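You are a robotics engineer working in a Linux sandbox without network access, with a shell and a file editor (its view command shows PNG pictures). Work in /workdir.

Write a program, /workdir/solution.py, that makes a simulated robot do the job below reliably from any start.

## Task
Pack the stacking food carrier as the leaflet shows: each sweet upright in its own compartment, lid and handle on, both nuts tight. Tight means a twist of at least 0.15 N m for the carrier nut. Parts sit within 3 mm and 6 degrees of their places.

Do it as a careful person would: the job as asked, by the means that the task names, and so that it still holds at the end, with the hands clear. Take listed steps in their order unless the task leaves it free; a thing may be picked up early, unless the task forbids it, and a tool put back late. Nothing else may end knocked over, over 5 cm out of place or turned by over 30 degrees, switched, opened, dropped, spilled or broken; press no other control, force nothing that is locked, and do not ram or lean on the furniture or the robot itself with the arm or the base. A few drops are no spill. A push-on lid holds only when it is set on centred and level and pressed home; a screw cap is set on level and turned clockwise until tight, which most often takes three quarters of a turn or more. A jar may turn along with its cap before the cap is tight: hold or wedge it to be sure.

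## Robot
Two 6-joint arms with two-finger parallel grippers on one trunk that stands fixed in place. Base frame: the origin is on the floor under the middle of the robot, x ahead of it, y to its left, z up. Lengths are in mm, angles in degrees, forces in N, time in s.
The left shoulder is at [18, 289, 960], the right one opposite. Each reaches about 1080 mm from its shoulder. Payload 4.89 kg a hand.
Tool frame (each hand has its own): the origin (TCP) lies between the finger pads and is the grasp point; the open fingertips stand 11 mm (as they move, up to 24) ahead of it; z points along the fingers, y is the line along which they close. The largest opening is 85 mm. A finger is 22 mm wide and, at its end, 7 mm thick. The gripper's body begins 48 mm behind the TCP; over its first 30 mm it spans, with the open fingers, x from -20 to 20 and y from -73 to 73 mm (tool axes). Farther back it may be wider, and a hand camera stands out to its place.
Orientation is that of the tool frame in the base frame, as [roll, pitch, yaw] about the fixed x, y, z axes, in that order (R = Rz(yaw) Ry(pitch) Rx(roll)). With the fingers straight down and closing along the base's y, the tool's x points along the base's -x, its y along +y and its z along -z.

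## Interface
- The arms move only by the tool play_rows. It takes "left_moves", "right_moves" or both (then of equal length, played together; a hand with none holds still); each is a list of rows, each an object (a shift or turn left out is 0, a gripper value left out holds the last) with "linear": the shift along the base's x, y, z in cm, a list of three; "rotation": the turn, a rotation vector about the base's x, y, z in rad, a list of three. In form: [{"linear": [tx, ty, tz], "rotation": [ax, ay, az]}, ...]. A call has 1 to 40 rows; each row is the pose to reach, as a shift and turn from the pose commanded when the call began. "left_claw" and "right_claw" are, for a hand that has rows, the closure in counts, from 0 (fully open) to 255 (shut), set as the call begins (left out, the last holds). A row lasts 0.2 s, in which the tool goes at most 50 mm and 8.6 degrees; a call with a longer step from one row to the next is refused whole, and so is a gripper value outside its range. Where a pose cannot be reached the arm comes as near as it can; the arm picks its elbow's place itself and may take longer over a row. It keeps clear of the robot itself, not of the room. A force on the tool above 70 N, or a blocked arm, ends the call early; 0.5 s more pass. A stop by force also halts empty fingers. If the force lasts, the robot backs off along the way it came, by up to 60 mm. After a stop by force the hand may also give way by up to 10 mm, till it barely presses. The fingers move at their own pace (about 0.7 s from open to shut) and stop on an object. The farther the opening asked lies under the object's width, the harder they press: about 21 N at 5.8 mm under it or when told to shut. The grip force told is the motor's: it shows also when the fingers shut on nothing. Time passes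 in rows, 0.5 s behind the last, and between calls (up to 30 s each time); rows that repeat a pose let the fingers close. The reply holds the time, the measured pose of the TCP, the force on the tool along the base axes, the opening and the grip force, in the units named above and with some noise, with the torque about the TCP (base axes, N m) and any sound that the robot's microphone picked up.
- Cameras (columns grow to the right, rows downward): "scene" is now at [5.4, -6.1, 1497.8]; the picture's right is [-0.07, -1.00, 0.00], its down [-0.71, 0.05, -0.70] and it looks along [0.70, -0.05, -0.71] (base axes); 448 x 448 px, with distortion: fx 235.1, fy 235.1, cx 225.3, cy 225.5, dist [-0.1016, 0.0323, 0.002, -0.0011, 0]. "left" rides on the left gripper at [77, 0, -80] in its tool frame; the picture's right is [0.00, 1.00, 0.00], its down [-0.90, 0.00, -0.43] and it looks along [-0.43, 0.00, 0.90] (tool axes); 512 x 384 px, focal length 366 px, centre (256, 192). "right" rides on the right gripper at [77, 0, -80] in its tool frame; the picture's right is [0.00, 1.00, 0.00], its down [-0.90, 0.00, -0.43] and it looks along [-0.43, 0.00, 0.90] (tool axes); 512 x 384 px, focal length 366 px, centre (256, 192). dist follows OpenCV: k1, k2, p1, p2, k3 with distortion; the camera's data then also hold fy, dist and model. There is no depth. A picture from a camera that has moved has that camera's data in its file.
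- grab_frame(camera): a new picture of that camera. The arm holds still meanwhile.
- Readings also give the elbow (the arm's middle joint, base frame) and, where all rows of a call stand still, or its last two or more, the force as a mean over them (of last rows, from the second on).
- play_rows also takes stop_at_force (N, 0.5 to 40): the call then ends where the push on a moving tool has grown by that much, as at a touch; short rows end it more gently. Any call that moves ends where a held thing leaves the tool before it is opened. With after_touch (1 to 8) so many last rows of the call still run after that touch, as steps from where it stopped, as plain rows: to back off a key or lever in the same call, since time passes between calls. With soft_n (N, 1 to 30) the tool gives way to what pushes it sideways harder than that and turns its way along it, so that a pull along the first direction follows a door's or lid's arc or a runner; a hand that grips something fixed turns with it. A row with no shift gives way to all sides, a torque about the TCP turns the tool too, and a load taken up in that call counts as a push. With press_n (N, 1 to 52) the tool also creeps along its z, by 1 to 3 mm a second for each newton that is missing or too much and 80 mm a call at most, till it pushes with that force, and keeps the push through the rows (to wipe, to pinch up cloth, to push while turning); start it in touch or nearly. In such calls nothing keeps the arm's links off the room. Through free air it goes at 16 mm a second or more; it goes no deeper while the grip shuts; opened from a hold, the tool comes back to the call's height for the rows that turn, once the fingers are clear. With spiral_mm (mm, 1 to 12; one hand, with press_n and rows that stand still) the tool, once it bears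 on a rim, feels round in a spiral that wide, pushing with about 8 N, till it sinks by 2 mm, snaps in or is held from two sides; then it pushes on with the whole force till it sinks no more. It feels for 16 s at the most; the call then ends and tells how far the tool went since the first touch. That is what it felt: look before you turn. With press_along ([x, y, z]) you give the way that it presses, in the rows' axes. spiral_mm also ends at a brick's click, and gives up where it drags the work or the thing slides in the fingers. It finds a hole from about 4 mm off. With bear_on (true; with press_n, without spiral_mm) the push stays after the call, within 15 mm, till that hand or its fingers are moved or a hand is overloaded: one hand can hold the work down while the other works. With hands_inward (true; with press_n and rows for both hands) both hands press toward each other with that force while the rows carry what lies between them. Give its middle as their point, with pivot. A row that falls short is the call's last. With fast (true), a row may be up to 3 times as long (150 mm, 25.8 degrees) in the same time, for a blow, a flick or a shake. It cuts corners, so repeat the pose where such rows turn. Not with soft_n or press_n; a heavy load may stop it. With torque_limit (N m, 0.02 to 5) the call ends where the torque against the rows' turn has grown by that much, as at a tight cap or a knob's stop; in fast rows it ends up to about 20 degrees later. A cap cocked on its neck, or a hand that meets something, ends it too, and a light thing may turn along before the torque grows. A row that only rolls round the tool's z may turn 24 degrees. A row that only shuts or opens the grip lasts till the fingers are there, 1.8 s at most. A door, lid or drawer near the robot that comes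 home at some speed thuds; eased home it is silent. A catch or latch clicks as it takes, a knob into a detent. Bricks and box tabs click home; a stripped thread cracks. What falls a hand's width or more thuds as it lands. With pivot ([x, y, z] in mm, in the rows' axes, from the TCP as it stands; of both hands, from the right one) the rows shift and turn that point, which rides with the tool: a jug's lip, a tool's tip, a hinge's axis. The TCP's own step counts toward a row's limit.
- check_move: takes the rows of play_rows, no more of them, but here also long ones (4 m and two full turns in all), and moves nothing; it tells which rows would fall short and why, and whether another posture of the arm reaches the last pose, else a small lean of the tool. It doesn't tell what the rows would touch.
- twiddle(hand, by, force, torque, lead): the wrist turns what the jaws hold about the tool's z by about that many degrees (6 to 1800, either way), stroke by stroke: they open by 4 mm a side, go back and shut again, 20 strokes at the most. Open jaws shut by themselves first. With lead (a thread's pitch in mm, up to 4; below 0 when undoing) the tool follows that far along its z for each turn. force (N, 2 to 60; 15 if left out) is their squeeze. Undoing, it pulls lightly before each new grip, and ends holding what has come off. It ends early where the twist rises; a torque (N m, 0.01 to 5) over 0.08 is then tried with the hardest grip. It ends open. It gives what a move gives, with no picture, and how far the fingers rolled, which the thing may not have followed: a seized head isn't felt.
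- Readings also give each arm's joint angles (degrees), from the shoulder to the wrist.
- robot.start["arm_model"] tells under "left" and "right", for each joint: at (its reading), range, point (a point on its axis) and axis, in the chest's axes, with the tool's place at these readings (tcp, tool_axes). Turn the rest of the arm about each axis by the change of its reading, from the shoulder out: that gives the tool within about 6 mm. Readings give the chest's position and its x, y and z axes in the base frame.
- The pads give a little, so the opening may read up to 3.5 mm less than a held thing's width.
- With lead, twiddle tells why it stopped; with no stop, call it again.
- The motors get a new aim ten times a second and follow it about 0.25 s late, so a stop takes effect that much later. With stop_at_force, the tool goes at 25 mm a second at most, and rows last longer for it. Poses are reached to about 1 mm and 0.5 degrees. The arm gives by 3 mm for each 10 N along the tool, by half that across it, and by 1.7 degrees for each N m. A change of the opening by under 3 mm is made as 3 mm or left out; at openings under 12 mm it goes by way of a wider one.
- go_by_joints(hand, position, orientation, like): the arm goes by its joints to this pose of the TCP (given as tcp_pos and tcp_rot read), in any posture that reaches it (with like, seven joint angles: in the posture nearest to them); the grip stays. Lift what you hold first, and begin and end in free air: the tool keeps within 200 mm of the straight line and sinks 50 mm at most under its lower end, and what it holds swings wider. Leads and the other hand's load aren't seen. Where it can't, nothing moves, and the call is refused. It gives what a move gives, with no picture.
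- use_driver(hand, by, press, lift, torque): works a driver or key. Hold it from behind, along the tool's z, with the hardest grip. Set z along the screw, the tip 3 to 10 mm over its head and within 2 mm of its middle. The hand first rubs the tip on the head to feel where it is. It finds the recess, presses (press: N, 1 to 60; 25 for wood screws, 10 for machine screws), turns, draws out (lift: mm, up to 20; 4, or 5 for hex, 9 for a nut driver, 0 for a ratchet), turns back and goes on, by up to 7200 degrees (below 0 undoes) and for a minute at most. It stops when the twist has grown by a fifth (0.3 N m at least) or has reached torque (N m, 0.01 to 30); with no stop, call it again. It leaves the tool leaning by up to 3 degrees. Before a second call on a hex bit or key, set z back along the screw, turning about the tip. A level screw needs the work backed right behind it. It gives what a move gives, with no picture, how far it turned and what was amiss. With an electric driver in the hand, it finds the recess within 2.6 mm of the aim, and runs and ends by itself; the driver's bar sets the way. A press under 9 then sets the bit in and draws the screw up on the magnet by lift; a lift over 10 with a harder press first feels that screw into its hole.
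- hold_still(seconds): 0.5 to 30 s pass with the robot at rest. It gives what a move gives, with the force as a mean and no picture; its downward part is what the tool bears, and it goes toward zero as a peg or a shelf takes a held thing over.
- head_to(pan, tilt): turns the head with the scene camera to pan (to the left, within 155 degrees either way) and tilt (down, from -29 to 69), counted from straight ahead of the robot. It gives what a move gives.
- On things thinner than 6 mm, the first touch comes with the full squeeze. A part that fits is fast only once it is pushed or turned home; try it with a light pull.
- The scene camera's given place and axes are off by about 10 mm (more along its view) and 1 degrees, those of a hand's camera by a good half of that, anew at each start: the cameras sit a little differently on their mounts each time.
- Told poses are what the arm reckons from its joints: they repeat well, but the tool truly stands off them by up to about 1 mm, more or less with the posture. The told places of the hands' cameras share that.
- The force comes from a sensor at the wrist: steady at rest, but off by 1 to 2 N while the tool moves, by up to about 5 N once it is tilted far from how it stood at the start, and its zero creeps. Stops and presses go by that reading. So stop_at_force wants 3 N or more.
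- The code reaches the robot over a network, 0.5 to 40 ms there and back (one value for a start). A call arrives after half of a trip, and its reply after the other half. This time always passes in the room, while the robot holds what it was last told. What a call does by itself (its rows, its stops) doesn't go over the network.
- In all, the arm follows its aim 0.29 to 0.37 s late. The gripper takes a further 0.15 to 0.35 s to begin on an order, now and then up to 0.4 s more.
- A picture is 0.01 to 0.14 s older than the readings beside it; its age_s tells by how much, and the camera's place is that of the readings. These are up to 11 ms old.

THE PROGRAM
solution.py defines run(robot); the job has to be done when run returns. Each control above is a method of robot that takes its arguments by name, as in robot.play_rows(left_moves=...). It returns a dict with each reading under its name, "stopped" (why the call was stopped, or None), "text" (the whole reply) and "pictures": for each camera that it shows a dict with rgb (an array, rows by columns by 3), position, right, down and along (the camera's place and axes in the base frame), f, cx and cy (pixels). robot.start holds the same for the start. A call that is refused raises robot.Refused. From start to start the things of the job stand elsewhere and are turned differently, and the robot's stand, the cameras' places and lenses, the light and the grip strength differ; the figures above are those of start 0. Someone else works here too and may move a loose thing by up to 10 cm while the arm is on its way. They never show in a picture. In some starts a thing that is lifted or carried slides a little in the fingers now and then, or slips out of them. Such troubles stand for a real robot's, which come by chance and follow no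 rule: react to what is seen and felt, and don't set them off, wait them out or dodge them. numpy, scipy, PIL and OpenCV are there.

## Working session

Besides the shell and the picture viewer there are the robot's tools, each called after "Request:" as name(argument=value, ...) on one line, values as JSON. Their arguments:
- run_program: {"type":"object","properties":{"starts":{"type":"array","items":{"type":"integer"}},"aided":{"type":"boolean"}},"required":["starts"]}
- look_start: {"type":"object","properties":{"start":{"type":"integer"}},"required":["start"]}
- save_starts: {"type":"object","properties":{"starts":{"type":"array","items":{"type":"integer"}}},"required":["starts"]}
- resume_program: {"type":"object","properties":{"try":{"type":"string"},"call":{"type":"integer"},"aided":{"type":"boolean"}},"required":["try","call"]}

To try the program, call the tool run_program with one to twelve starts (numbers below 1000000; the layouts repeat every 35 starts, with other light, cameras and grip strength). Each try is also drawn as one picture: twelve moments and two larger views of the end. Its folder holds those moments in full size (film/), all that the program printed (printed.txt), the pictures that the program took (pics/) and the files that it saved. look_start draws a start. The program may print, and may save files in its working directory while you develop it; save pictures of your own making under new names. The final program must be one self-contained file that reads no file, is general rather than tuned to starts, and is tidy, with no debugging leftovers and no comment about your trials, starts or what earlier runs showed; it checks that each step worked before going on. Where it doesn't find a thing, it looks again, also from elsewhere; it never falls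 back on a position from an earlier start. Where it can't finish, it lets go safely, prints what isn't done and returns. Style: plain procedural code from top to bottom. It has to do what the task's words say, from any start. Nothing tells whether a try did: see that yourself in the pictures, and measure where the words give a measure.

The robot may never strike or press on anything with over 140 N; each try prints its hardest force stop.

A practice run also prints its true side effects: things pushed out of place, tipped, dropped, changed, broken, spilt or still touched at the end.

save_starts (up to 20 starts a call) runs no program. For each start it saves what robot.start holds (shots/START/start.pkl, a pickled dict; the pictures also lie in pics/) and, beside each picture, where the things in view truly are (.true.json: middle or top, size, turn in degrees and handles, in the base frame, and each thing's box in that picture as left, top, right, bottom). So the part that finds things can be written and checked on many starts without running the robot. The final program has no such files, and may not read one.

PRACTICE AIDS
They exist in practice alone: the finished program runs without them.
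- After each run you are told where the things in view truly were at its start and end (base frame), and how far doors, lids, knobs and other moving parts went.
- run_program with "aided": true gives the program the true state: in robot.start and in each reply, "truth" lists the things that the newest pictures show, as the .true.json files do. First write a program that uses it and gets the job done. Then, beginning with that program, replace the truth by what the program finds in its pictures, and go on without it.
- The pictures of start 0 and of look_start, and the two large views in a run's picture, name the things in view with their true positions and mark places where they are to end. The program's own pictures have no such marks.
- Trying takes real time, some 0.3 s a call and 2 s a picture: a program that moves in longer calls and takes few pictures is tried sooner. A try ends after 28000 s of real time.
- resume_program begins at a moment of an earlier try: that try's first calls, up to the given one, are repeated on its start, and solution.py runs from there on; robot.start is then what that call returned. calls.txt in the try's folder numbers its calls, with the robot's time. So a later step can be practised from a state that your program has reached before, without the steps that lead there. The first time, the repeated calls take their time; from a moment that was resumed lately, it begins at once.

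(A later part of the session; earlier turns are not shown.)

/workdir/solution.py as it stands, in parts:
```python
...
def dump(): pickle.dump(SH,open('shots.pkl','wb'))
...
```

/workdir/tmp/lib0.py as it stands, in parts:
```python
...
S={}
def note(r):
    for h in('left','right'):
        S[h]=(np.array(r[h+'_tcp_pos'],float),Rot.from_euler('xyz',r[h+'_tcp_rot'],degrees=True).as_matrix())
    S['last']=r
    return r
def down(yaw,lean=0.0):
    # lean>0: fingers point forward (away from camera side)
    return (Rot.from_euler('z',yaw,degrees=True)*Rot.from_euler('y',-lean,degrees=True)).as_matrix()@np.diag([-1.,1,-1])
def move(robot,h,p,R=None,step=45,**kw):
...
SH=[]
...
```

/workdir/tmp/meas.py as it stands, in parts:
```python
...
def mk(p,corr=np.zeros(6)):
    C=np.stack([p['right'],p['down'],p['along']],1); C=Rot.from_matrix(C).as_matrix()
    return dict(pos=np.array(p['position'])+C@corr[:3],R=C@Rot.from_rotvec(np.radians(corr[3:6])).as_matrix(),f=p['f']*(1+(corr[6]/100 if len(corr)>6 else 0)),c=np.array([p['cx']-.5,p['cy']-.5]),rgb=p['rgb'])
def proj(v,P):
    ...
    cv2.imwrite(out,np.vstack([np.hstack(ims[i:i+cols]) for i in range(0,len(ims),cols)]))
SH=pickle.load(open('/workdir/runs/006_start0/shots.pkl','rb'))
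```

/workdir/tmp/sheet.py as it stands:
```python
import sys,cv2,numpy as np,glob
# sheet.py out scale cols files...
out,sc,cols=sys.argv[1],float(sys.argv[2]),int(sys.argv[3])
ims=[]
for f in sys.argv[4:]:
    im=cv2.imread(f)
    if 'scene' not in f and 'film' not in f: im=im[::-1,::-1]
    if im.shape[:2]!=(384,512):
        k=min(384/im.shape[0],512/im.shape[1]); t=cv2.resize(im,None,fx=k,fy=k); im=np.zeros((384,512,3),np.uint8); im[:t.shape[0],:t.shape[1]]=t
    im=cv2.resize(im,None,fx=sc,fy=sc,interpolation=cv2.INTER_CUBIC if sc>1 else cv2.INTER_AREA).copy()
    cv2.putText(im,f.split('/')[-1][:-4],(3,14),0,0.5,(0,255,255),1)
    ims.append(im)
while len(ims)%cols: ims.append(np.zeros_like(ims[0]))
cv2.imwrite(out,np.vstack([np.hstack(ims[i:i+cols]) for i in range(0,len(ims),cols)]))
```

```bash
cd /workdir; head -40 $(ls -d runs/*/ | tail -1)/printed.txt
```

```text
claw right 110 48.4 0.1 [-0.2, -0.3, 0.0] 1.7 None
go 276.8 mm 30.0 deg tail 0 45 err [-0.2 -0.1 -0.6] [-0.05  0.09  0.  ] 48.4 0.1
go 154.9 mm 30.0 deg tail 0 45 err [-0.8 -0.3 -0.2] [-0.2 -0.1  0.2] 48.4 0.1
go 198.6 mm 30.0 deg tail 0 45 err [ 0.2 -0.7  0.1] [-0.09  0.05 -0.  ] 48.4 0.1
go 20.0 mm 5.0 deg tail 0 45 err [-0.6 -0.4  0.4] [-0.09  0.04 -0.  ] 48.4 0.0
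go 20.0 mm 5.0 deg tail 0 45 err [-0.1 -0.4 -0.3] [-0.14 -0.04  0.1 ] 48.4 0.1
go 20.0 mm 0.3 deg tail 0 45 err [ 0.  -0.5 -0.3] [-0.22  0.01 -0.2 ] 48.4 0.1
go 20.0 mm 0.3 deg tail 0 45 err [-0.  -0.  -0.1] [-0.17  0.1   0.1 ] 48.4 0.1
go 20.0 mm 0.3 deg tail 0 45 err [-0.2  0.2 -0. ] [-0.09  0.05 -0.2 ] 48.4 0.1
go 3.0 mm 1.0 deg tail 0 45 err [0.2 0.3 0.4] [-0.18  0.1  -0.1 ] 48.4 0.0
go 3.0 mm 1.0 deg tail 0 45 err [ 0.3  0.1 -0.1] [-0.17  0.1  -0.1 ] 48.4 0.1
go 3.0 mm 1.0 deg tail 0 45 err [-0.3 -0.5 -0.2] [-0.17  0.1  -0.1 ] 48.4 0.1
go 0.5 mm 0.3 deg tail 0 45 err [ 0.2 -0.  -0.5] [-0.17  0.1   0.1 ] 48.4 0.0
go 0.5 mm 0.3 deg tail 0 45 err [-0.2 -0.4 -0.5] [-0.17  0.1  -0.1 ] 48.4 0.0
go 0.5 mm 0.3 deg tail 0 45 err [-0.5  0.3 -0.6] [-0.17  0.1   0.1 ] 48.4 0.1
go 0.5 mm 2.0 deg tail 0 45 err [ 0.2  0.1 -0.3] [-0.18  0.1  -0.1 ] 48.4 0.2
go 0.5 mm 2.0 deg tail 0 45 err [ 0.1 -0.3 -0.4] [-0.18  0.09 -0.  ] 48.4 0.0
go 176.7 mm 30.0 deg tail 2.5 45 err [-0.4  0.5 -0.1] [-0.09 -0.11 -0.1 ] 48.4 0.1
go 199.2 mm 30.0 deg tail 2.5 45 err [ 0.1 -0.1  0. ] [-0.09  0.27  0.1 ] 48.4 0.1
go 158.6 mm 30.0 deg tail 2.5 45 err [0.  0.1 0.1] [ 0.1   0.01 -0.1 ] 48.4 0.1
go 20.0 mm 5.0 deg tail 2.5 45 err [ 0.1 -0.1  0.3] [0.  0.2 0.1] 48.4 0.0
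go 20.0 mm 5.0 deg tail 2.5 45 err [-0.1 -0.1  0.2] [ 0.01  0.1  -0.2 ] 48.4 0.1
go 20.0 mm 0.3 deg tail 2.5 45 err [-0.4  0.1 -0.1] [ 0.11  0.09 -0.  ] 48.4 0.0
go 20.0 mm 0.3 deg tail 2.5 45 err [ 0.2  0.3 -0.5] [ 0.01  0.1  -0.2 ] 48.4 0.0
go 20.0 mm 0.3 deg tail 2.5 45 err [0.4 0.1 0.3] [ 0.01  0.1  -0.  ] 48.4 0.0
go 3.0 mm 1.0 deg tail 2.5 45 err [-0.1  0.1 -0.3] [0.01 0.1  0.  ] 48.4 0.0
go 3.0 mm 1.0 deg tail 2.5 45 err [ 0.1 -0.2  0.3] [0.01 0.1  0.1 ] 48.4 0.0
go 3.0 mm 1.0 deg tail 2.5 45 err [ 0.4  0.3 -0.4] [0.01 0.1  0.1 ] 48.4 0.1
go 0.5 mm 0.3 deg tail 2.5 45 err [-0.1  0.3 -0.6] [ 0.01  0.1  -0.1 ] 48.4 0.0
go 0.5 mm 0.3 deg tail 2.5 45 err [-0.2 -0.5  0.4] [0.01 0.1  0.2 ] 48.4 0.1
go 0.5 mm 0.3 deg tail 2.5 45 err [-0.2  0.   0.2] [ 0.01  0.1  -0.1 ] 48.4 0.1
go 0.5 mm 2.0 deg tail 2.5 45 err [ 0.3  0.3 -0.3] [ 0.02  0.1  -0.1 ] 48.4 0.1
go 0.5 mm 2.0 deg tail 2.5 45 err [-0.  -0.1 -0.4] [ 0.01  0.1  -0.1 ] 48.4 0.0
go 5.5 mm 0.0 deg tail 0 0.6 err [ 0.3 -0.   0.2] [ 0.01  0.1  -0.1 ] 48.4 0.1
go 5.5 mm 0.0 deg tail 0 1.0 err [ 0.3 -0.2  0. ] [ 0.01  0.1  -0.1 ] 48.4 0.0
go 5.5 mm 0.0 deg tail 0 1.4 err [-0.  -0.1 -0.5] [ 0.01  0.1  -0.1 ] 48.4 0.0
go 5.5 mm 0.0 deg tail 0 1.8000000000000003 err [ 0.1 -0.1  0.2] [ 0.01  0.1  -0.1 ] 48.4 0.0
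go 224.0 mm 97.4 deg tail 0 45 err [ 0.5 -0.3 -0.2] [0.2 0.2 0.1] 48.4 0.1
go 98.0 mm 0.0 deg tail 2.5 45 err [ 0.4  0.  -0.1] [ 0.2  0.1 -0.1] 48.4 0.1
claw right 140 38.4 0.1 [-0.3, -0.1, 0.9] 53.6 None
```

```bash
cd /workdir; sed -n 40,48p runs/008_start0/printed.txt; python3 tmp/sheet.py tmp/a.png 1 3 runs/008_start0/pics/0[1-9]*png runs/007_start0/pics/0[1-9]*png
cat tmp/lib0.py > solution.py; cat >> solution.py <<'E'
def run(robot):
    note(robot.start);h='right'
    move(robot,h,[700,-200,900],down(60))
    for ax in range(3):
        o=[]
        for s in [1]*14+[-1]*14:
            d=[0,0,0];d[ax]=.025*s
            r=robot.play_rows(right_moves=[{'linear':d}]);o.append(r['right_tcp_pos'])
        for k in range(3): print('xyz'[ax],k,' '.join('%.1f'%(v[k]-[700,-200,900][k]) for v in o))
    for ax in (2,0):
        o=[]
        for s in [1]*12+[-1]*12:
            d=[0,0,0];d[ax]=np.radians(.125*s)
            r=note(robot.play_rows(right_moves=[{'rotation':d}]));o.append(np.degrees(Rot.from_matrix(S[h][1]@down(60).T).as_rotvec()))
        for k in range(3): print('r','xyz'[ax],k,' '.join('%.1f'%(v[k]) for v in o))
E
```

```text
claw right 140 38.4 0.1 [-0.3, -0.1, 0.9] 53.6 None
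claw right 164 30.8 1.0 [-0.4, 0.0, 1.1] 54.9 None
claw right 140 38.9 0.0 [-0.7, 0.1, 0.9] 56.1 None
claw right 166 29.7 1.5 [-0.8, 0.2, 1.5] 57.8 None
claw right 140 38.4 0.0 [-0.5, -0.4, 0.8] 59.0 None
claw right 168 28.8 1.6 [-0.8, -0.2, 1.6] 60.3 None
claw right 140 38.9 0.0 [-1.0, -0.2, 1.0] 61.6 None
claw right 170 28.8 0.6 [-0.6, -0.4, 1.0] 63.3 stopped in row 2 (right hand): the held thing left the tool; the commanded pose is now the measured one
claw right 110 48.7 0.0 [-0.2, -0.2, 1.0] 64.5 None
```

View /workdir/tmp/a.png

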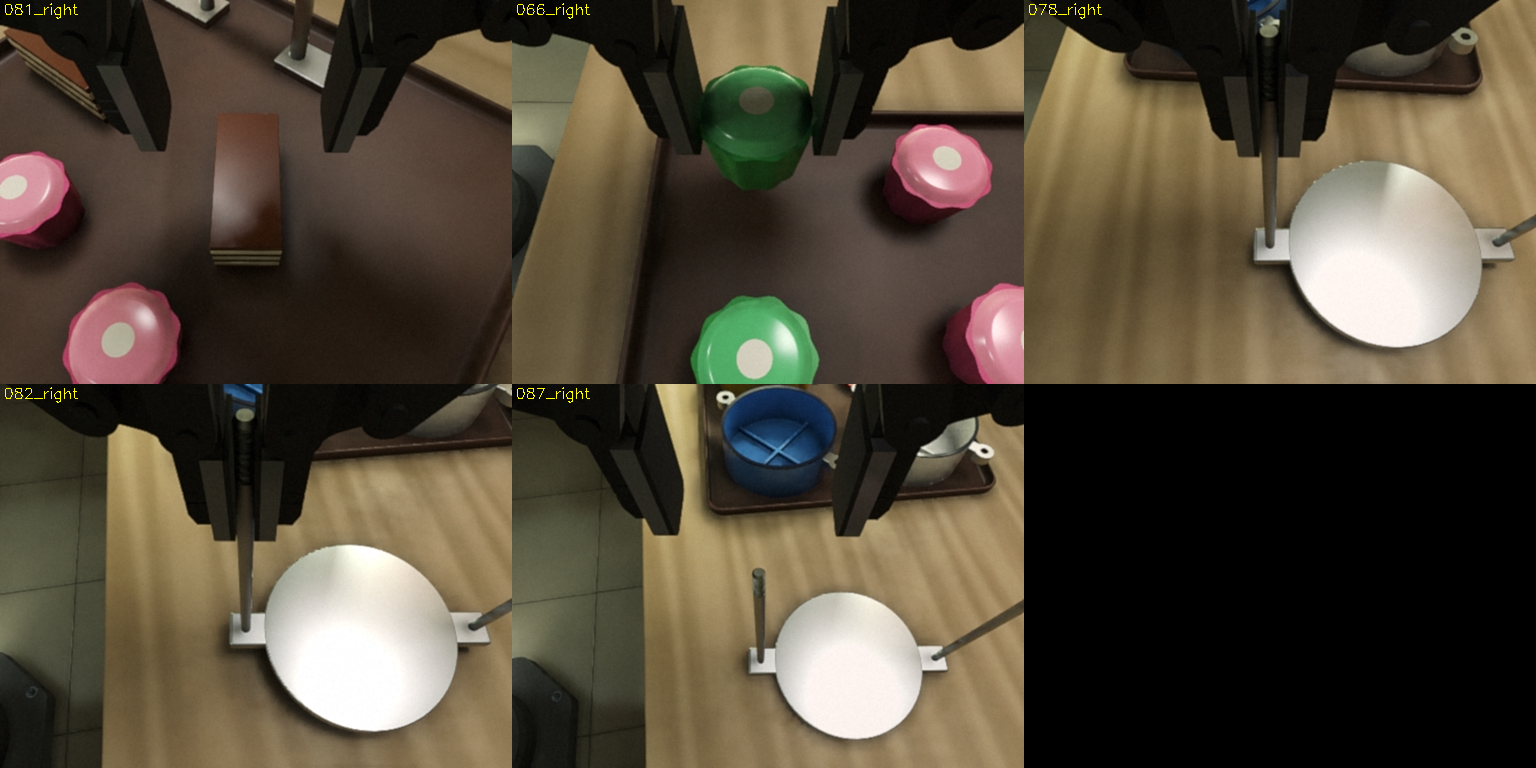

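Request:
run_program(starts=[0], aided=true)

```text
start 0: the program ran to its end; ended at 115 s after 133 calls; force stops 0; side effects: none; picture: runs/009_start0/film.png
truly, at the start (base frame, mm): carrier frame middle [865.0, -50.0, 803.0], turned -179.0 degrees; blue carrier tin middle [747.0, 167.0, 746.0], turned -48.0 degrees; yellow carrier tin middle [754.0, 299.0, 746.0], turned -48.0 degrees; white carrier tin middle [890.0, 159.0, 746.0], turned -48.0 degrees; carrier lid middle [898.0, 291.0, 738.0], turned -93.0 degrees; carrier handle middle [916.0, -311.0, 751.0], turned -90.0 degrees; green jelly mould middle [693.0, -247.0, 738.0], turned -90.0 degrees; green jelly mould middle [693.0, -313.0, 738.0], turned -90.0 degrees; green jelly mould middle [693.0, -379.0, 738.0], turned -90.0 degrees; green jelly mould middle [693.0, -445.0, 738.0], turned -90.0 degrees; pink jelly mould middle [761.0, -247.0, 738.0], turned -90.0 degrees; pink jelly mould middle [774.0, -309.0, 738.0], turned 83.0 degrees; pink jelly mould middle [761.0, -379.0, 738.0], turned -90.0 degrees; pink jelly mould middle [861.0, -507.0, 734.0], turned 95.0 degrees; layer cake middle [838.0, -261.0, 737.0], turned -90.0 degrees; layer cake middle [833.0, -374.0, 737.0], turned 37.0 degrees
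truly, at the end (base frame, mm): carrier frame middle [865.0, -50.0, 803.0], turned -179.0 degrees; blue carrier tin middle [747.0, 167.0, 746.0], turned -48.0 degrees; yellow carrier tin middle [754.0, 299.0, 746.0], turned -48.0 degrees; white carrier tin middle [890.0, 159.0, 746.0], turned -48.0 degrees; carrier lid middle [898.0, 291.0, 738.0], turned -93.0 degrees; carrier handle middle [916.0, -311.0, 751.0], turned -90.0 degrees; green jelly mould middle [693.0, -247.0, 738.0], turned -90.0 degrees; green jelly mould middle [693.0, -313.0, 738.0], turned -90.0 degrees; green jelly mould middle [693.0, -379.0, 738.0], turned -90.0 degrees; green jelly mould middle [693.0, -445.0, 738.0], turned -90.0 degrees; pink jelly mould middle [761.0, -247.0, 738.0], turned -90.0 degrees; pink jelly mould middle [774.0, -309.0, 738.0], turned 83.0 degrees; pink jelly mould middle [761.0, -379.0, 738.0], turned -90.0 degrees; pink jelly mould middle [861.0, -507.0, 734.0], turned 95.0 degrees; layer cake middle [838.0, -261.0, 737.0], turned -90.0 degrees; layer cake middle [833.0, -374.0, 737.0], turned 37.0 degrees
right [ 700 -200  900] -> [699.9, -199.9, 899.6] [179.8, -0.2, -119.9] None [] 2.4
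x 0 -0.3 0.4 0.7 0.7 0.7 0.7 0.7 1.7 1.7 1.7 1.7 1.7 2.8 2.8 2.8 2.8 2.8 1.9 1.9 1.9 1.9 1.0 1.0 1.0 1.0 1.0 0.1 0.1
x 1 0.1 0.0 -0.2 -0.1 -0.1 -0.1 -0.1 -0.1 -0.1 -0.1 -0.1 -0.1 -0.1 -0.1 0.0 0.0 0.0 0.0 0.0 0.0 0.0 0.0 -0.1 -0.1 -0.1 -0.1 0.2 0.2
x 2 0.0 0.1 -0.1 0.0 -0.1 -0.1 0.0 -0.1 -0.1 -0.1 -0.1 -0.1 0.1 0.1 0.1 0.1 0.1 -0.1 -0.1 -0.1 -0.1 0.1 0.1 0.1 0.1 0.1 -0.1 -0.1
y 0 0.1 0.1 0.1 0.0 0.0 0.0 0.0 0.0 0.1 0.0 0.0 0.0 0.0 0.0 0.0 0.0 0.0 0.0 0.0 -0.1 0.0 0.0 0.0 0.0 -0.1 0.0 -0.1 -0.1
y 1 0.2 0.2 0.2 1.0 1.0 1.0 1.0 1.0 1.4 2.1 2.1 2.1 2.1 2.1 2.1 2.1 2.1 2.1 2.1 1.6 1.1 1.2 1.1 1.1 0.2 0.1 0.1 0.2
y 2 -0.1 -0.1 -0.1 0.1 0.1 0.1 0.1 0.1 0.2 -0.2 -0.1 -0.1 -0.1 -0.1 -0.1 -0.1 -0.1 -0.1 -0.1 -0.2 0.0 0.0 0.0 0.0 -0.1 0.0 0.0 0.0
z 0 0.0 -0.1 -0.1 0.0 0.1 0.1 0.0 0.0 -0.1 0.0 0.0 0.0 0.0 -0.1 0.0 0.1 0.0 0.1 0.1 0.1 0.0 0.0 -0.1 -0.1 0.0 -0.2 -0.2 -0.2
z 1 0.1 0.2 0.1 0.0 0.0 0.0 0.0 0.0 0.1 0.1 0.1 0.1 0.1 0.2 0.2 0.1 0.1 0.1 0.1 0.1 0.1 0.1 0.1 0.1 0.1 0.2 0.2 0.2
z 2 0.0 0.0 0.0 1.0 1.0 1.0 1.0 1.0 2.0 2.0 2.0 2.0 2.0 3.1 3.1 1.8 1.8 1.8 1.8 1.8 0.9 0.9 0.9 0.9 0.9 0.1 0.1 0.1
r z 0 -0.2 -0.2 -0.2 -0.2 -0.2 -0.2 -0.1 -0.1 -0.1 -0.1 -0.1 -0.1 -0.1 -0.1 -0.1 -0.1 -0.1 -0.1 -0.1 -0.1 -0.1 -0.1 -0.1 -0.1
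r z 1 0.1 0.1 0.1 0.1 0.1 0.1 0.0 0.0 0.0 0.0 0.0 0.0 0.0 0.0 0.0 0.0 0.0 0.0 0.0 0.0 0.0 0.0 0.1 0.1
r z 2 0.0 0.0 0.5 0.5 0.5 0.5 1.0 1.0 1.0 1.0 1.5 1.5 1.5 1.5 1.0 1.0 1.0 1.0 0.5 0.5 0.5 0.5 0.0 0.0
r x 0 -0.1 0.4 0.4 0.4 0.4 0.8 0.9 0.9 0.9 0.9 1.3 1.3 1.3 1.3 0.9 0.8 0.8 0.8 0.8 0.4 0.4 0.4 0.4 -0.2
r x 1 0.1 0.0 0.0 0.0 0.0 -0.0 -0.1 -0.1 -0.1 -0.1 -0.1 -0.1 -0.1 -0.1 -0.1 -0.0 -0.0 -0.0 -0.0 0.0 0.0 0.0 0.0 0.1
r x 2 0.0 0.0 0.0 0.0 0.0 0.0 0.0 0.0 0.0 0.0 0.0 0.0 0.0 0.0 0.0 0.0 0.0 0.0 0.0 0.0 0.0 0.0 0.0 0.0
```

```bash
mkdir -p /workdir/src; cd /workdir/src; cat > 10_head.py <<'E'
"""Packs the stacking food carrier in the order of its leaflet.

Lengths are in mm and angles in degrees. A pose is a 4 x 4 matrix in the base
frame; the origin of a thing lies under its middle, at its foot.
"""
import cv2
import numpy as np
from scipy.spatial.transform import Rotation

HANDS = ("left", "right")
UP = np.array([0.0, 0.0, 1.0])

# The robot.
CAMERA_AT = np.array([77.0, 0.0, -80.0])
CLEAR_SIGHT = np.array([-0.33, 0.0, 0.944])
WRIST_BACK, WRIST_LINK, WRIST_SIDE, ARM_LENGTH = 242.0, 100.0, 134.0, 815.0

# The parts. The table's height is a first guess, which each hand then measures.
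TABLE_GUESS, TRAY_FLOOR = 720.0, 4.0
ROD_X, ROD_TOP, FRAME_FLOOR = 71.0, 165.0, 6.0
TIN_HEIGHT, TIN_WALL, TIN_FLOOR, LUG_TOP, LUG_BOTTOM = 44.0, 55.4, 3.0, 39.0, 31.0
PLATE_TOP, BAR_HEIGHT, NUT_HEIGHT = 5.0, 47.5, 14.0

state = {}


# ---------------------------------------------------------------- poses

def turn(vector):
    return Rotation.from_rotvec(np.array(vector, float), degrees=True).as_matrix()


def turn_between(start, end):
    return Rotation.from_matrix(end[:3, :3] @ start[:3, :3].T).as_rotvec(degrees=True)


def make_pose(position, yaw=0.0):
    pose = np.eye(4)
    pose[:3, :3] = turn(UP * yaw)
    pose[:3, 3] = position
    return pose


def tool_pose(position, yaw, lean=0.0):
    """Fingers down and camera looking along yaw; a lean swings the fingers that way too."""
    pose = make_pose(position, yaw)
    pose[:3, :3] = pose[:3, :3] @ turn([0, 180 - lean, 0])
    return pose


def shifted(pose, shift):
    return make_pose(shift) @ pose


def at_height(pose, z):
    return shifted(pose, UP * (z - pose[2, 3]))


def apply(pose, points):
    return np.asarray(points, float) @ pose[:3, :3].T + pose[:3, 3]


def seen_from(base, pose):
    return np.linalg.inv(base) @ pose


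def wrap(angle, period=360.0):
    return (angle + period / 2) % period - period / 2


def heading(yaw):
    return turn(UP * yaw)[:, 0]


def bearing(vector):
    return np.degrees(np.arctan2(vector[1], vector[0]))


def yaw_of(pose):
    return wrap(bearing(pose[:3, 1]) - 90)


def tilt_of(pose):
    return np.degrees(np.arccos(np.clip(pose[2, 2], -1, 1)))


def apart(one, other):
    return np.linalg.norm(one[:2, 3] - other[:2, 3])


E
cat > 20_shapes.py <<'E'
# ---------------------------------------------------------------- shapes
# An outline has one row for each point of an edge: its place, the direction of
# the edge and, on the flank of a round bar, the bar's signed radius.

def ring(x, z, radius, count, first=0.0, last=360.0):
    angle = np.radians(first + (np.arange(count) + 0.5) / count * (last - first))
    cos, sin, zero = np.cos(angle), np.sin(angle), np.zeros(count)
    return np.column_stack([x + radius * cos, radius * sin, zero + z, -sin, cos, zero, zero])


def line(start, end, count, radius=0.0):
    span = np.subtract(end, start)
    points = start + np.outer(np.arange(1, count + 1) / (count + 1), span)
    return np.column_stack([points, np.tile([*(span / np.linalg.norm(span)), radius], (count, 1))])


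def bar(start, end, radius, count):
    return np.vstack([line(start, end, count, radius), line(start, end, count, -radius)])


def chain(corners, z, spacing):
    return np.vstack([line((*a, z), (*b, z), int(np.linalg.norm(np.subtract(a, b)) / spacing))
                      for a, b in zip(corners, corners[1:])])


def both_ends(*edges):
    half = np.vstack(edges)
    return np.vstack([half, half * [-1, -1, 1, -1, -1, 1, 1]])


def block(xs, ys, zs):
    return np.array([[x, y, z] for x in xs for y in ys for z in zs], float)


def drum(x, radius, bottom, top):
    return np.vstack([ring(x, z, radius, 24)[:, :3] for z in (bottom, top)])


def rods(bottom):
    count = int(min((ROD_TOP - bottom) / 1.5, 30))
    return both_ends(bar((ROD_X, 0, bottom), (ROD_X, 0, ROD_TOP), 2.9, count))


TIN = np.vstack([ring(0, TIN_HEIGHT, 57.2, 70), ring(0, TIN_HEIGHT, 53.7, 70),
                 both_ends(ring(ROD_X, LUG_TOP, 9, 20, -130, 130), ring(ROD_X, LUG_TOP, 3.85, 14))])
FRAME = both_ends(ring(0, FRAME_FLOOR, 60, 36, 12, 168),
                  chain([(60, -10), (81, -10), (81, 10), (60, 10)], FRAME_FLOOR, 3))
LID = np.vstack([ring(0, 7, 58.3, 80), ring(0, 26, 9.7, 20)])
HANDLE = np.vstack([both_ends(chain([(25, -11), (82, -11), (82, 11), (25, 11), (25, -11)], PLATE_TOP, 3),
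                              ring(ROD_X, PLATE_TOP, 3.85, 14), bar((32, 0, 8), (32, 0, 36), 4.2, 6)),
                    bar((-20, 0, BAR_HEIGHT), (20, 0, BAR_HEIGHT), 7, 10)])
JELLY = np.vstack([ring(0, 28, 5.05, 30), ring(0, 23.5, 17.3, 30)])
CAKE = both_ends(chain([(-30, -16), (30, -16), (30, 16)], 25, 2.5))
NUT = np.vstack([ring(0, NUT_HEIGHT, 12.7, 36), ring(0, NUT_HEIGHT, 3.1, 16)])
TRAY = both_ends(chain([(-130, -145), (130, -145)], 10, 6), chain([(145, -130), (145, 130)], 10, 6))

E
cat > 30_see.py <<'E'
# ---------------------------------------------------------------- seeing

def tip_ahead(opening):
    """How far the fingertips stand ahead of the TCP."""
    return np.interp(opening, [0, 25, 38, 50, 62, 74, 85], [24.4, 24.2, 23.2, 21.6, 19.2, 15.7, 11.2])


def finger_blocks(opening):
    """The corners of the parts of both fingers, in the tool frame."""
    inner, tip = opening / 2, tip_ahead(opening)
    finger = [block((-11, 11), (inner, inner + 7), (tip, tip - 38)),
              block((-8, 8), (inner + 7, inner + 13), (tip - 6, tip - 38)),
              block((-14, 14), (inner, inner + 32), (tip - 40, tip - 65))]
    return finger + [part * [1, -1, 1] for part in finger]


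def project(view, points):
    local = (points - view["camera"][:3, 3]) @ view["camera"][:3, :3]
    return local[..., :2] / np.maximum(local[..., 2:], 5.0) * view["f"] + view["centre"]


def unproject(view, pixel, z):
    ray = view["camera"][:3, :3] @ [*((pixel - view["centre"]) / view["f"]), 1.0]
    return view["camera"][:3, 3] + ray * (z - view["camera"][2, 3]) / min(ray[2], -0.05)


def sample(image, pixels):
    pixels = np.clip(pixels, -50, 2000).astype(np.float32)
    grid = pixels if pixels.ndim == 3 else pixels[None]
    values = cv2.remap(image, grid[..., 0], grid[..., 1], cv2.INTER_LINEAR)
    return values if pixels.ndim == 3 else values[0]


def without(view, pose, bodies, margin=5):
    """The same view, but blind where these convex bodies are."""
    free = view["free"].copy()
    for body in bodies:
        hull = cv2.convexHull(project(view, apply(pose, body)).round().astype(np.int32))
        cv2.fillConvexPoly(free, hull, 0.0)
        cv2.polylines(free, [hull], True, 0.0, 2 * margin)
    return {**view, "free": free}


def mounted(view, mount, margin):
    """The view with its camera's true seat, and with the fingers blanked out."""
    free = np.zeros(view["rgb"].shape[:2], np.float32)
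    free[4:-4, 4:-4] = 1
    view = {**view, "camera": view["told"] @ mount, "free": free}
    return without(view, view["tool"], finger_blocks(view["opening"]), margin)


def make_view(picture, tool, opening):
    told = make_pose(picture["position"])
    axes = np.column_stack([picture["right"], picture["down"], picture["along"]])
    told[:3, :3] = Rotation.from_matrix(axes).as_matrix()
    rgb = cv2.GaussianBlur(np.asarray(picture["rgb"], np.float32), (0, 0), 0.7)
    return {"rgb": rgb, "grain": edge_field(rgb), "told": told, "tool": tool, "opening": opening,
            "f": picture["f"], "centre": np.array([picture["cx"], picture["cy"]]) - 0.5}


def edge_field(image):
    """At each pixel the doubled direction across the edge, near unit length on a clear one."""
    dx, dy = (cv2.Scharr(image, -1, *order, scale=1 / 32) for order in ((1, 0), (0, 1)))
    xx, yy, xy = (dx * dx).sum(2), (dy * dy).sum(2), (dx * dy).sum(2)
    return np.dstack([xx - yy, 2 * xy]) / (xx + yy + 25)[..., None]


def doubled(across):
    return np.column_stack([across[:, 0] ** 2 - across[:, 1] ** 2, 2 * across[:, 0] * across[:, 1]])


def trace(view, outline, pose):
    """An outline's points in the room and in the picture, and the picture's directions across it."""
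    points, along = apply(pose, outline[:, :3]), outline[:, 3:6] @ pose[:3, :3].T
    flank = np.cross(along, points - view["camera"][:3, 3])
    points = points + flank / (np.linalg.norm(flank, axis=1, keepdims=True) + 1e-9) * outline[:, 6:]
    pixels = project(view, points)
    across = (project(view, points + 0.1 * along) - pixels)[:, ::-1] * [1, -1]
    across /= np.linalg.norm(across, axis=1, keepdims=True) + 1e-9
    visible = sample(view["free"], pixels) > 0.99
    return points[visible], pixels[visible], across[visible]


def support(views, outline, pose, least=0.6):
    """How well edges bear an outline out: 0 for none, near 1 for all. Unseen points under least count as none."""
    total, count = 0.0, 0
    for view in views:
        _, pixels, across = trace(view, outline, pose)
        if len(pixels):
            total += (sample(view["grain"], pixels) * doubled(across)).sum()
            count += len(pixels)
    return total / max(count, least * len(outline))


def search(views, outline, centre, span, yaws, count=1):
    """Slides an upright outline over plan views round centre, and gives the poses where it matches best."""
    flat = outline[outline[:, 6] == 0]
    cell = max(0.8, 1.3 * np.mean([np.linalg.norm(v["camera"][:3, 3] - centre) / v["f"] for v in views]))
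    pad, half = int(np.hypot(flat[:, 0], flat[:, 1]).max() / cell) + 2, int(span / cell) + 1
    steps = np.arange(-half - pad, half + pad + 1) * cell
    grid = np.dstack([*np.meshgrid(steps, steps), np.zeros((len(steps),) * 2)]) + centre
    layers = []
    for height in np.unique(flat[:, 2]):
        field, seen = 0, 0
        for view in views:
            pixels = project(view, grid + UP * height)
            free = sample(view["free"], pixels)
            field, seen = field + edge_field(sample(view["rgb"], pixels)) * free[..., None], seen + free
        layers.append((flat[flat[:, 2] == height], cv2.GaussianBlur(field, (0, 0), 0.8), seen))
    scores = []
    for yaw in yaws:
        total, covered, spin = 0, 0, turn(UP * yaw)[:2, :2]
        for edges, field, seen in layers:
            column, row = (np.round(edges[:, :2] @ spin.T / cell).astype(int) + pad).T
            stamp = np.zeros((2 * pad + 1, 2 * pad + 1, 3), np.float32)
            np.add.at(stamp, (row, column), np.column_stack([-doubled(edges[:, 3:5] @ spin.T), np.ones(len(row))]))
            total = total + cv2.matchTemplate(field, stamp[..., :2].copy(), cv2.TM_CCORR)
            covered = covered + cv2.matchTemplate(seen, stamp[..., 2].copy(), cv2.TM_CCORR)
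        scores.append(total / np.maximum(covered, 0.7 * len(flat)))
    best, which, poses = np.max(scores, 0), np.argmax(scores, 0), []
    for _ in range(count):
        row, column = np.unravel_index(best.argmax(), best.shape)
        poses.append(make_pose(grid[row + pad, column + pad], yaws[which[row, column]]))
        cv2.circle(best, (int(column), int(row)), int(5 / cell) + 1, -1.0, -1)
    return poses


def edge_misses(view, outline, pose, reach):
    """For the points with an edge within reach pixels: place, miss, its change for each mm of shift, and weight."""
    points, pixels, across = trace(view, outline, pose)
    if not len(points):
        return points, np.zeros(0), points, np.zeros(0)
    offsets = np.arange(-reach - 1, reach + 1.01, 0.5)
    probes = pixels[:, None] + offsets[:, None] * across[:, None]
    along = across[:, None, ::-1] * [1, -1]
    colours = sum(sample(view["rgb"], probes + side * along) for side in (-0.8, 0, 0.8)) / 3
    slope = np.linalg.norm(colours[:, 2:] - colours[:, :-2], axis=2)
    before, here, after, offsets = slope[:, :-2], slope[:, 1:-1], slope[:, 2:], offsets[2:-2]
    merit = (here >= before) * (here >= after) * np.sqrt(here) * np.exp(-(offsets / reach) ** 2)
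    pick = np.arange(len(points)), merit.argmax(1)
    before, here, after = before[pick], here[pick], after[pick]
    miss = offsets[pick[1]] + 0.25 * (after - before) / np.maximum(2 * here - before - after, 1e-3)
    weight = (merit[pick] > 0) * here ** 2 / (here ** 2 + 150) / (1 + (miss / (0.25 * reach)) ** 2)
    axes, lens = view["camera"][:3, :3], view["camera"][:3, 3]
    gain = np.column_stack([view["f"] * across, -((pixels - view["centre"]) * across).sum(1)]) @ axes.T
    return points, miss, gain / ((points - lens) @ axes[:, 2])[:, None], np.sqrt(weight)


def pose_gain(points, gain, origin):
    return np.hstack([gain, np.radians(np.cross(points - origin, gain))])


def nudged(pose, change):
    moved = shifted(pose, change[:3])
    moved[:3, :3] = turn(change[3:]) @ pose[:3, :3]
    return moved


def fit(views, outline, guess, slack, reaches=(4, 3, 2, 2, 1.5, 1.5)):
    """Draws an outline on to the edges. slack is how far each shift and turn may be off the guess."""
    change, stiffness = np.zeros(6), np.diag(1 / np.maximum(slack, 1e-3))
    for reach in reaches:
        pose = nudged(guess, change)
        rows, wanted = [stiffness], [-stiffness @ change]
        for view in views:
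            points, miss, gain, weight = edge_misses(view, outline, pose, reach)
            rows.append(pose_gain(points, gain, pose[:3, 3]) * weight[:, None])
            wanted.append(miss * weight)
        change += np.linalg.lstsq(np.vstack(rows), np.concatenate(wanted), rcond=None)[0]
    return nudged(guess, change)


E
cat > ../tmp/t1.py <<'E'
import pickle,json,time,collections,sys
for f in('10_head','20_shapes','30_see'): exec(open(f'/workdir/src/{f}.py').read())
np.set_printoptions(precision=2,suppress=True,linewidth=200)
C=pickle.load(open('/workdir/tmp/corr0.pkl','rb'));SH=pickle.load(open('/workdir/runs/006_start0/shots.pkl','rb'))
def V(p):
    t=make_pose(p['tcp'][p['hand']][0]);t[:3,:3]=p['tcp'][p['hand']][1]
    return mounted(make_view(p,t,p['width'][p['hand']]),nudged(np.eye(4),C[p['hand']]),5)
v=[V(p) for p in SH[:31]]
def scan(name,vs,mk,vals,g):
    for a in vals:
        o=mk(a);P=fit(vs,o,g,[9,9,9,0,0,3]);print(name,a,P[:3,3],round(yaw_of(P),2),round(support(vs,o,P),3),round(np.mean(np.concatenate([edge_misses(w,o,P,2)[3]**2 for w in vs])),3))
scan('nut',[v[24],v[25],v[26],v[15]],lambda r:ring(0,14,r,40),[12,12.5,13,13.5,14],make_pose([791.5,-510,720]))
scan('nuthole',[v[24],v[25],v[26],v[15]],lambda r:ring(0,14,r,20),[2.7,3,3.3,3.6],make_pose([791.5,-510,720]))
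for z in(5,7,9): scan('lid%d'%z,[v[0],v[1],v[2],v[10],v[11]],lambda r:ring(0,z,r,80),[57.5,58,58.5],make_pose([898,291,723.4]))
scan('frame',[v[27],v[28],v[29]],lambda r:FRAME,[0],make_pose([864.5,-50,720.3],1))
scan('rods',[v[27],v[28],v[29],v[30]],lambda r:rods(r),[10,100,147],make_pose([864.5,-50,720.3],1))
scan('handle',[v[21],v[22],v[23]],lambda r:HANDLE,[0],make_pose([915.5,-311,724.3],90))
scan('jelly',v[12:19],lambda z:ring(0,z,17.3,40),[22,23.5,25],make_pose([692.5,-313,724.3],90))
ims=[]
for w,c,y in((v[12],[798,-346,730],-90),(v[13],[798,-346,730],-90),(v[0],[822,229,730],-93),(v[1],[822,229,730],-93)):
    s=np.arange(-180,180,.8);g=np.dstack([*np.meshgrid(s,-s),np.zeros((len(s),)*2)]);im=sample(w['rgb'],project(w,apply(make_pose(c,y),g)))
    for k in(-160,-140,140,160): im[int((k+180)/.8),::3]=im[::3,int((k+180)/.8)]=(0,255,255)
    ims.append(im)
cv2.imwrite('/workdir/tmp/a.png',np.hstack(ims)[...,::-1])
E
cd ../tmp; OMP_NUM_THREADS=1 python3 t1.py; python3 - <<'E'
import pickle,glob
seen={}
for f in glob.glob('/workdir/runs/*/shots.pkl'):
    for p in pickle.load(open(f,'rb')):
        for t in p['truth'] or []: seen[t['name']]=t
for k in seen:
    if 'tray' in k or 'nut' in k or 'leaf' in k: print(seen[k])
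print(list(seen))
E
```

```text
nut 12 [ 791.59 -511.24  720.82] -0.0 0.489 0.217
nut 12.5 [ 791.66 -510.63  720.28] 0.0 0.671 0.302
nut 13 [ 791.64 -509.83  719.54] -0.0 0.847 0.442
nut 13.5 [ 791.53 -509.53  719.17] -0.0 0.824 0.462
nut 14 [ 791.15 -508.99  718.85] 0.0 0.68 0.247
nuthole 2.7 [ 791.56 -509.45  719.09] -0.0 0.887 0.507
nuthole 3 [ 791.66 -509.8   719.23] 0.0 0.942 0.646
nuthole 3.3 [ 791.75 -509.89  719.4 ] 0.0 0.938 0.505
nuthole 3.6 [ 791.31 -510.11  719.71] -0.0 0.855 0.311
lid5 57.5 [898.48 291.87 724.15] 0.0 0.627 0.243
lid5 58 [898.53 291.8  725.29] 0.0 0.765 0.309
lid5 58.5 [898.24 291.47 726.66] -0.0 0.902 0.445
lid7 57.5 [897.81 291.34 726.06] 0.0 0.94 0.36
lid7 58 [897.75 290.96 726.16] 0.0 0.963 0.666
lid7 58.5 [897.89 290.94 725.9 ] 0.0 0.972 0.666
lid9 57.5 [897.69 290.98 724.64] 0.0 0.93 0.504
lid9 58 [897.71 290.91 724.28] 0.0 0.962 0.698
lid9 58.5 [897.9  290.94 723.91] -0.0 0.972 0.666
frame 0 [864.54 -49.55 720.09] 0.97 0.833 0.52
rods 10 [864.56 -50.24 720.3 ] 1.08 0.782 0.455
rods 100 [864.52 -50.21 720.3 ] 1.01 0.747 0.424
rods 147 [864.51 -49.98 720.3 ] 0.8 0.659 0.334
handle 0 [ 915.74 -310.85  724.27] 89.94 0.82 0.562
jelly 22 [ 692.4  -313.23  726.  ] 90.0 0.882 0.456
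jelly 23.5 [ 692.42 -313.24  724.6 ] 90.0 0.881 0.459
jelly 25 [ 692.46 -313.25  723.21] 90.0 0.88 0.454
{'name': 'brown sweets tray', 'centre': [798.0, -346.0, 726.0], 'size': [275.0, 300.0, 12.0], 'yaw': -90.0, 'tilt': 0, 'foot_top_z': [720.0, 732.0]}
{'name': 'brown tin tray', 'centre': [822.0, 229.0, 726.0], 'size': [275.0, 300.0, 12.0], 'yaw': -93.0, 'tilt': 0, 'foot_top_z': [720.0, 732.0]}
['carrier frame', 'blue carrier tin', 'yellow carrier tin', 'white carrier tin', 'carrier lid', 'carrier handle', 'green jelly mould', 'pink jelly mould', 'layer cake', 'brown sweets tray', 'brown tin tray'][ WARN:0@1.106] global loadsave.cpp:1063 imwrite_ Unsupported depth image for selected encoder is fallbacked to CV_8U.
```

View /workdir/tmp/a.png

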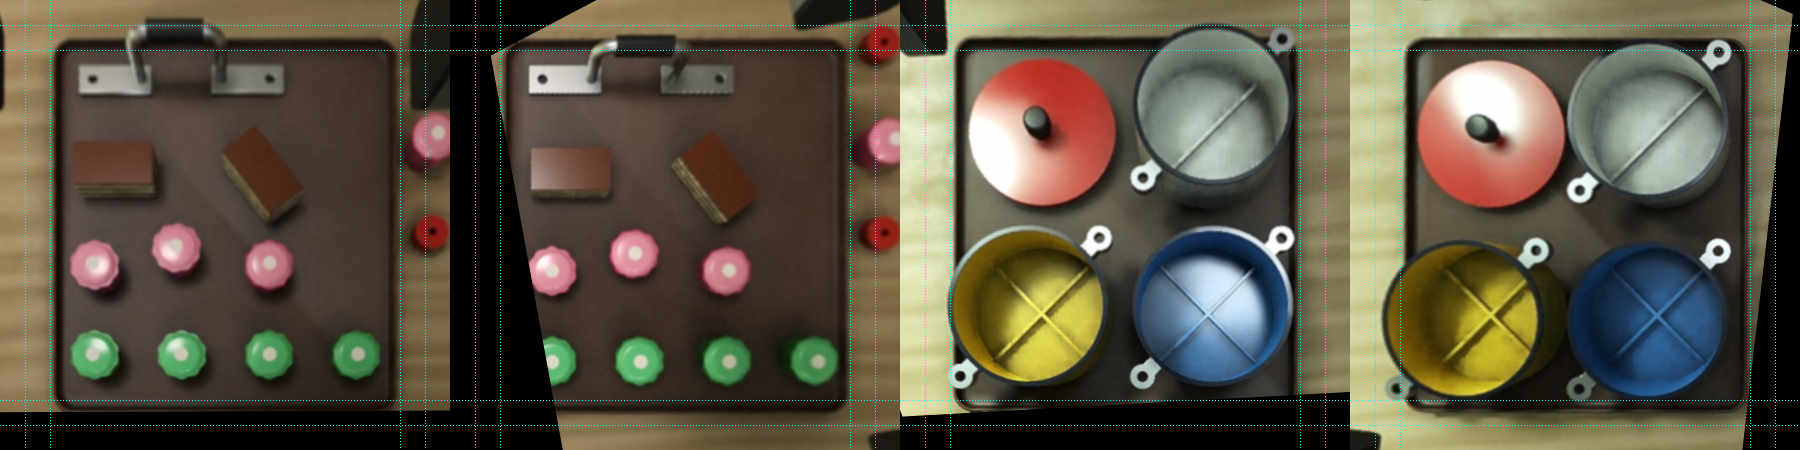

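```bash
cd /workdir/src; sed -i 's/PLATE_TOP, BAR_HEIGHT, NUT_HEIGHT = 5.0, 47.5, 14.0/PLATE_TOP, BAR_HEIGHT, NUT_HEIGHT = 5.0, 47.5, 13.0/' 10_head.py
python3 - <<'E'
s=open('20_shapes.py').read()
s=s[:s.index('TIN = np.vstack')]
s+='''LUG = np.vstack([ring(0, 0, 9, 20, -130, 130), ring(0, 0, 3.85, 14)])
DOT = ring(0, 0, 5.05, 30)
OUTLINES = {
    "tin": np.vstack([ring(0, TIN_HEIGHT, 57.2, 70), ring(0, TIN_HEIGHT, 53.7, 70),
                      both_ends(LUG + [ROD_X, 0, LUG_TOP, 0, 0, 0, 0])]),
    "frame": np.vstack([both_ends(ring(0, FRAME_FLOOR, 60, 36, 12, 168),
                                  chain([(60, -10), (81, -10), (81, 10), (60, 10)], FRAME_FLOOR, 3)),
                        rods(10)[::2]]),
    "lid": np.vstack([ring(0, 9.6, 58.25, 80), ring(0, 26, 9.7, 20)]),
    "handle": np.vstack([both_ends(chain([(25, -11), (82, -11), (82, 11), (25, 11), (25, -11)], PLATE_TOP, 3),
                                   ring(ROD_X, PLATE_TOP, 3.85, 14), bar((32, 0, 8), (32, 0, 36), 4.2, 6)),
                         bar((-20, 0, BAR_HEIGHT), (20, 0, BAR_HEIGHT), 7, 10)]),
    "jelly": np.vstack([DOT + [0, 0, 28, 0, 0, 0, 0], ring(0, 23.7, 17.3, 30)]),
    "cake": both_ends(chain([(-30, -16), (30, -16), (30, 16)], 25, 2.5)),
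    "nut": np.vstack([ring(0, NUT_HEIGHT, 13.2, 36), ring(0, NUT_HEIGHT, 3.05, 16)]),
    "tray": both_ends(chain([(-130, -149), (130, -149)], 11, 6), chain([(136.5, -142), (136.5, 142)], 11, 6)),
}
ROUND = ("lid", "jelly", "nut")
RADIUS = {"tin": 57, "frame": 60, "lid": 58, "handle": 40, "jelly": 18, "cake": 25, "nut": 13, "tray": 140}

# Where a thing shows its colour, and the limits of hue, saturation and value for each colour.
SKINS = {"tin": np.vstack([ring(0, 30, 54, 24), ring(0, TIN_FLOOR, 35, 12)]), "lid": ring(0, 10, 45, 30),
         "jelly": ring(0, 26, 12, 20), "nut": ring(0, NUT_HEIGHT, 8, 20),
         "cake": both_ends(chain([(-26, -11), (26, -11), (26, 11)], 25, 6))}
COLOURS = {"blue": (185, 245, 0.4, 15), "yellow": (35, 70, 0.6, 30), "green": (95, 170, 0.3, 25),
           "pink": (305, 360, 0.18, 50), "red": (345, 375, 0.55, 35), "brown": (350, 395, 0.25, 20)}

'''
open('20_shapes.py','w').write(s)
E
cat > 40_move.py <<'E'
# ---------------------------------------------------------------- moving

def call(control, **arguments):
    state["reply"] = getattr(state["robot"], control)(**arguments)
    return state["reply"]["stopped"]


def reading(hand, name):
    return np.array(state["reply"][f"{hand}_{name}"], float)


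def tool(hand):
    pose = make_pose(reading(hand, "tcp_pos"))
    pose[:3, :3] = Rotation.from_euler("xyz", reading(hand, "tcp_rot"), degrees=True).as_matrix()
    return pose


def posture(hand, pose):
    """At this tool pose: the arm's spare length, the bearing of the arm and the angle of its last joint."""
    wrist = pose[:3, 3] - WRIST_BACK * pose[:3, 2] - state["shoulder"][hand]
    distance = max(np.hypot(*wrist[:2]), WRIST_SIDE + 1)
    swing = np.degrees(np.arcsin(WRIST_SIDE / distance))
    arm = bearing(wrist) + (swing if hand == "left" else -swing)
    link = np.cross(pose[:3, 2], heading(arm + 90))
    link /= np.linalg.norm(link)
    end = heading(arm) * np.sqrt(distance ** 2 - WRIST_SIDE ** 2) + UP * wrist[2] - WRIST_LINK * link
    return ARM_LENGTH - np.linalg.norm(end), arm, bearing([-link @ pose[:3, 0], -link @ pose[:3, 1]])


def reachable(hand, pose, spare=3.0):
    length, _, twist = posture(hand, pose)
    return length >= spare and abs(twist) <= 168


def drawn_in(hand, pose):
    """The pose, moved toward the shoulder if the arm is too short for it."""
    inward = heading(bearing(state["shoulder"][hand] - pose[:3, 3]))
    for _ in range(200):
        if posture(hand, pose)[0] < 3:
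            pose = shifted(pose, 2 * inward)
    return pose


def claw(opening):
    return int(np.clip(round((85.7 - opening) / 0.337), 0, 255))


def leg(hand, start, end, step):
    """Poses from start to end, easing out, and turning the way round that the last joint allows."""
    swing = sum(posture(hand, end)[1:]) - sum(posture(hand, start)[1:])
    swing += wrap(yaw_of(end) - yaw_of(start) - swing)
    rest = turn_between(start, make_pose([0, 0, 0], -swing) @ end)
    shift = end[:3, 3] - start[:3, 3]
    count = int(np.ceil(max(np.linalg.norm(shift) / step, np.hypot(swing, np.linalg.norm(rest)) / min(step / 3, 7.5), 1)))
    shares = list(np.arange(1, count + 1) / count)
    if np.linalg.norm(shift) / count > 15:
        shares.insert(-1, 1 - 0.25 / count)
    poses = []
    for share in shares:
        pose = shifted(start, shift * share)
        pose[:3, :3] = turn(UP * swing * share) @ turn(rest * share) @ start[:3, :3]
        poses.append(pose)
    return poses


def move(hand, *goals, step=45.0, rest=0, opening=None, **options):
    """Goes through the goals in straight lines, step mm a row. Gives the reason if it was stopped."""
    path = [tool(hand)]
    for goal in goals:
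        path += leg(hand, path[-1], goal, step)
    path = path[1:] + path[-1:] * rest
    if opening is not None:
        options[f"{hand}_claw"] = claw(opening)
    start = tool(hand)
    while path:
        # The arm takes whole millimetres and half degrees.
        rows = [{"linear": (np.round(pose[:3, 3] - start[:3, 3]) / 10).tolist(),
                 "rotation": np.radians(np.round(2 * turn_between(start, pose)) / 2).tolist()} for pose in path[:40]]
        stopped = call("play_rows", **{f"{hand}_moves": rows}, **options)
        if stopped:
            return stopped
        start = nudged(start, np.r_[np.multiply(rows[-1]["linear"], 10), np.degrees(rows[-1]["rotation"])])
        path = path[40:]
        options.pop(f"{hand}_claw", None)
    return None


def settle(hand, goal):
    """Takes out what is left of the error after a move."""
    for _ in range(2):
        now = tool(hand)
        if np.abs(goal[:3, 3] - now[:3, 3]).max() > 0.62 or np.abs(turn_between(now, goal)).max() > 0.35:
            move(hand, goal)


def set_grip(hand, opening):
    return move(hand, tool(hand), opening=opening)


def travel(hand, goal, hang=25.0, width=100.0, **options):
    """Goes up, across and down; hang and width tell how far the hand or its load reaches under and round the TCP."""
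    start, level = tool(hand), state["table"][hand] + 68
    route = np.linspace(start[:2, 3], goal[:2, 3], 40)
    if "frame" not in state["things"] or np.linalg.norm(route - frame()[:2, 3], axis=1).min() < width + 85:
        level = state["table"][hand] + state["carrier top"] + 10
    level += hang
    corners = [drawn_in(hand, at_height(pose, level)) for pose in (start, goal) if pose[2, 3] < level - 1]
    return move(hand, *corners, goal, **options)


def park(hand):
    goal = tool_pose(state["shoulder"][hand] + [400, 0, 90], 0)
    if np.linalg.norm(tool(hand)[:3, 3] - goal[:3, 3]) > 20:
        travel(hand, goal)


def other(hand):
    return HANDS[1 - HANDS.index(hand)]


def frame():
    return state["things"]["frame"][0]


def look(hand):
    picture = state["robot"].grab_frame(camera=hand)["pictures"][hand]
    view = make_view(picture, tool(hand), float(reading(hand, "gripper_width")))
    return mounted(view, state["mount"][hand], 4) if hand in state["mount"] else mounted(view, np.eye(4), 28)


def viewpoint(hand, target, distance, yaw, lean):
    """The reachable tool pose nearest to this yaw and lean that has target in clear sight."""
    options = sorted((abs(swing) / 2 + abs(more), swing, more) for swing in range(-180, 180, 10) for more in range(-10, 60, 5))
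    for _, swing, more in options:
        pose = tool_pose(target, yaw + swing, lean + more)
        pose = shifted(pose, -pose[:3, :3] @ (CAMERA_AT + distance * CLEAR_SIGHT))
        if reachable(hand, pose, 8) and apart(pose, make_pose(state["shoulder"][hand])) > 330:
            return pose
    return None


def look_at(hand, target, distance, yaw, lean=0.0):
    """A list with a picture of target, empty where the hand cannot get one."""
    pose = viewpoint(hand, target, distance, yaw, lean)
    if pose is None:
        return []
    travel(hand, pose, rest=1, opening=85)
    return [look(hand)]


E
cat > ../tmp/collect.py <<'E'
import pickle,time
def run(robot):
    t0=time.time()
    s=robot.start
    state.update(robot=robot,reply=s,mount={},things={},table={h:TABLE_GUESS for h in HANDS},shoulder={h:np.add(s['chest position'],s['arm_model'][h]['point'][0]) for h in HANDS})
    state['carrier top']=ROD_TOP
    truth={}
    def add(tr):
        for t in tr or []: truth[(t['name'],tuple(t['centre']))]=t
    add(s['truth'])
    P=lambda n:[np.array([*t['centre'][:2],t['foot_top_z'][1]]) for t in truth.values() if n in t['name']]
    state['things']['frame']=[make_pose(P('frame')[0])]
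    out=[];tag=['']
    global look
    def look(hand):
        r=robot.grab_frame(camera=hand);add(r.get('truth'))
        out.append(dict(hand=hand,tag=tag[0],picture=r['pictures'][hand],tool=tool(hand),opening=float(reading(hand,'gripper_width')),truth=r.get('truth')))
        print(hand,tag[0],np.round(posture(hand,tool(hand)),1),reading(hand,'joint angles')[[0,6]],state['reply']['stopped'],state['reply']['time'],round(time.time()-t0))
    pan=s['head pan, tilt'][0]
    for hand,sg,n in(('left',1,'carrier tin'),('right',-1,'jelly')):
        tag[0]='survey';look_at(hand,830*heading(pan+20*sg)+UP*TABLE_GUESS,440,pan,0)
        c=np.mean(P(n),0);arm=posture(hand,tool_pose(c,0))[1];tag[0]='cal'
        for d,y,l in((300,-100,-5),(250,0,20),(300,100,-5)): look_at(hand,c,d,arm+y*sg,l)
        if hand=='left':
            tag[0]='middle';look_at(hand,800*heading(pan)+UP*TABLE_GUESS,440,pan-20,0)
            park(hand)
        else:
            for n in('handle','cake','nut','pink'):
                if P(n): tag[0]=n;look_at(hand,P(n)[-1],170,arm-90,0)
    pickle.dump(dict(shots=out,truth=list(truth.values())),open('shots.pkl','wb'))
E
cat 10_head.py 20_shapes.py 30_see.py 40_move.py ../tmp/collect.py > ../solution.py
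```

```text
(no output)
```

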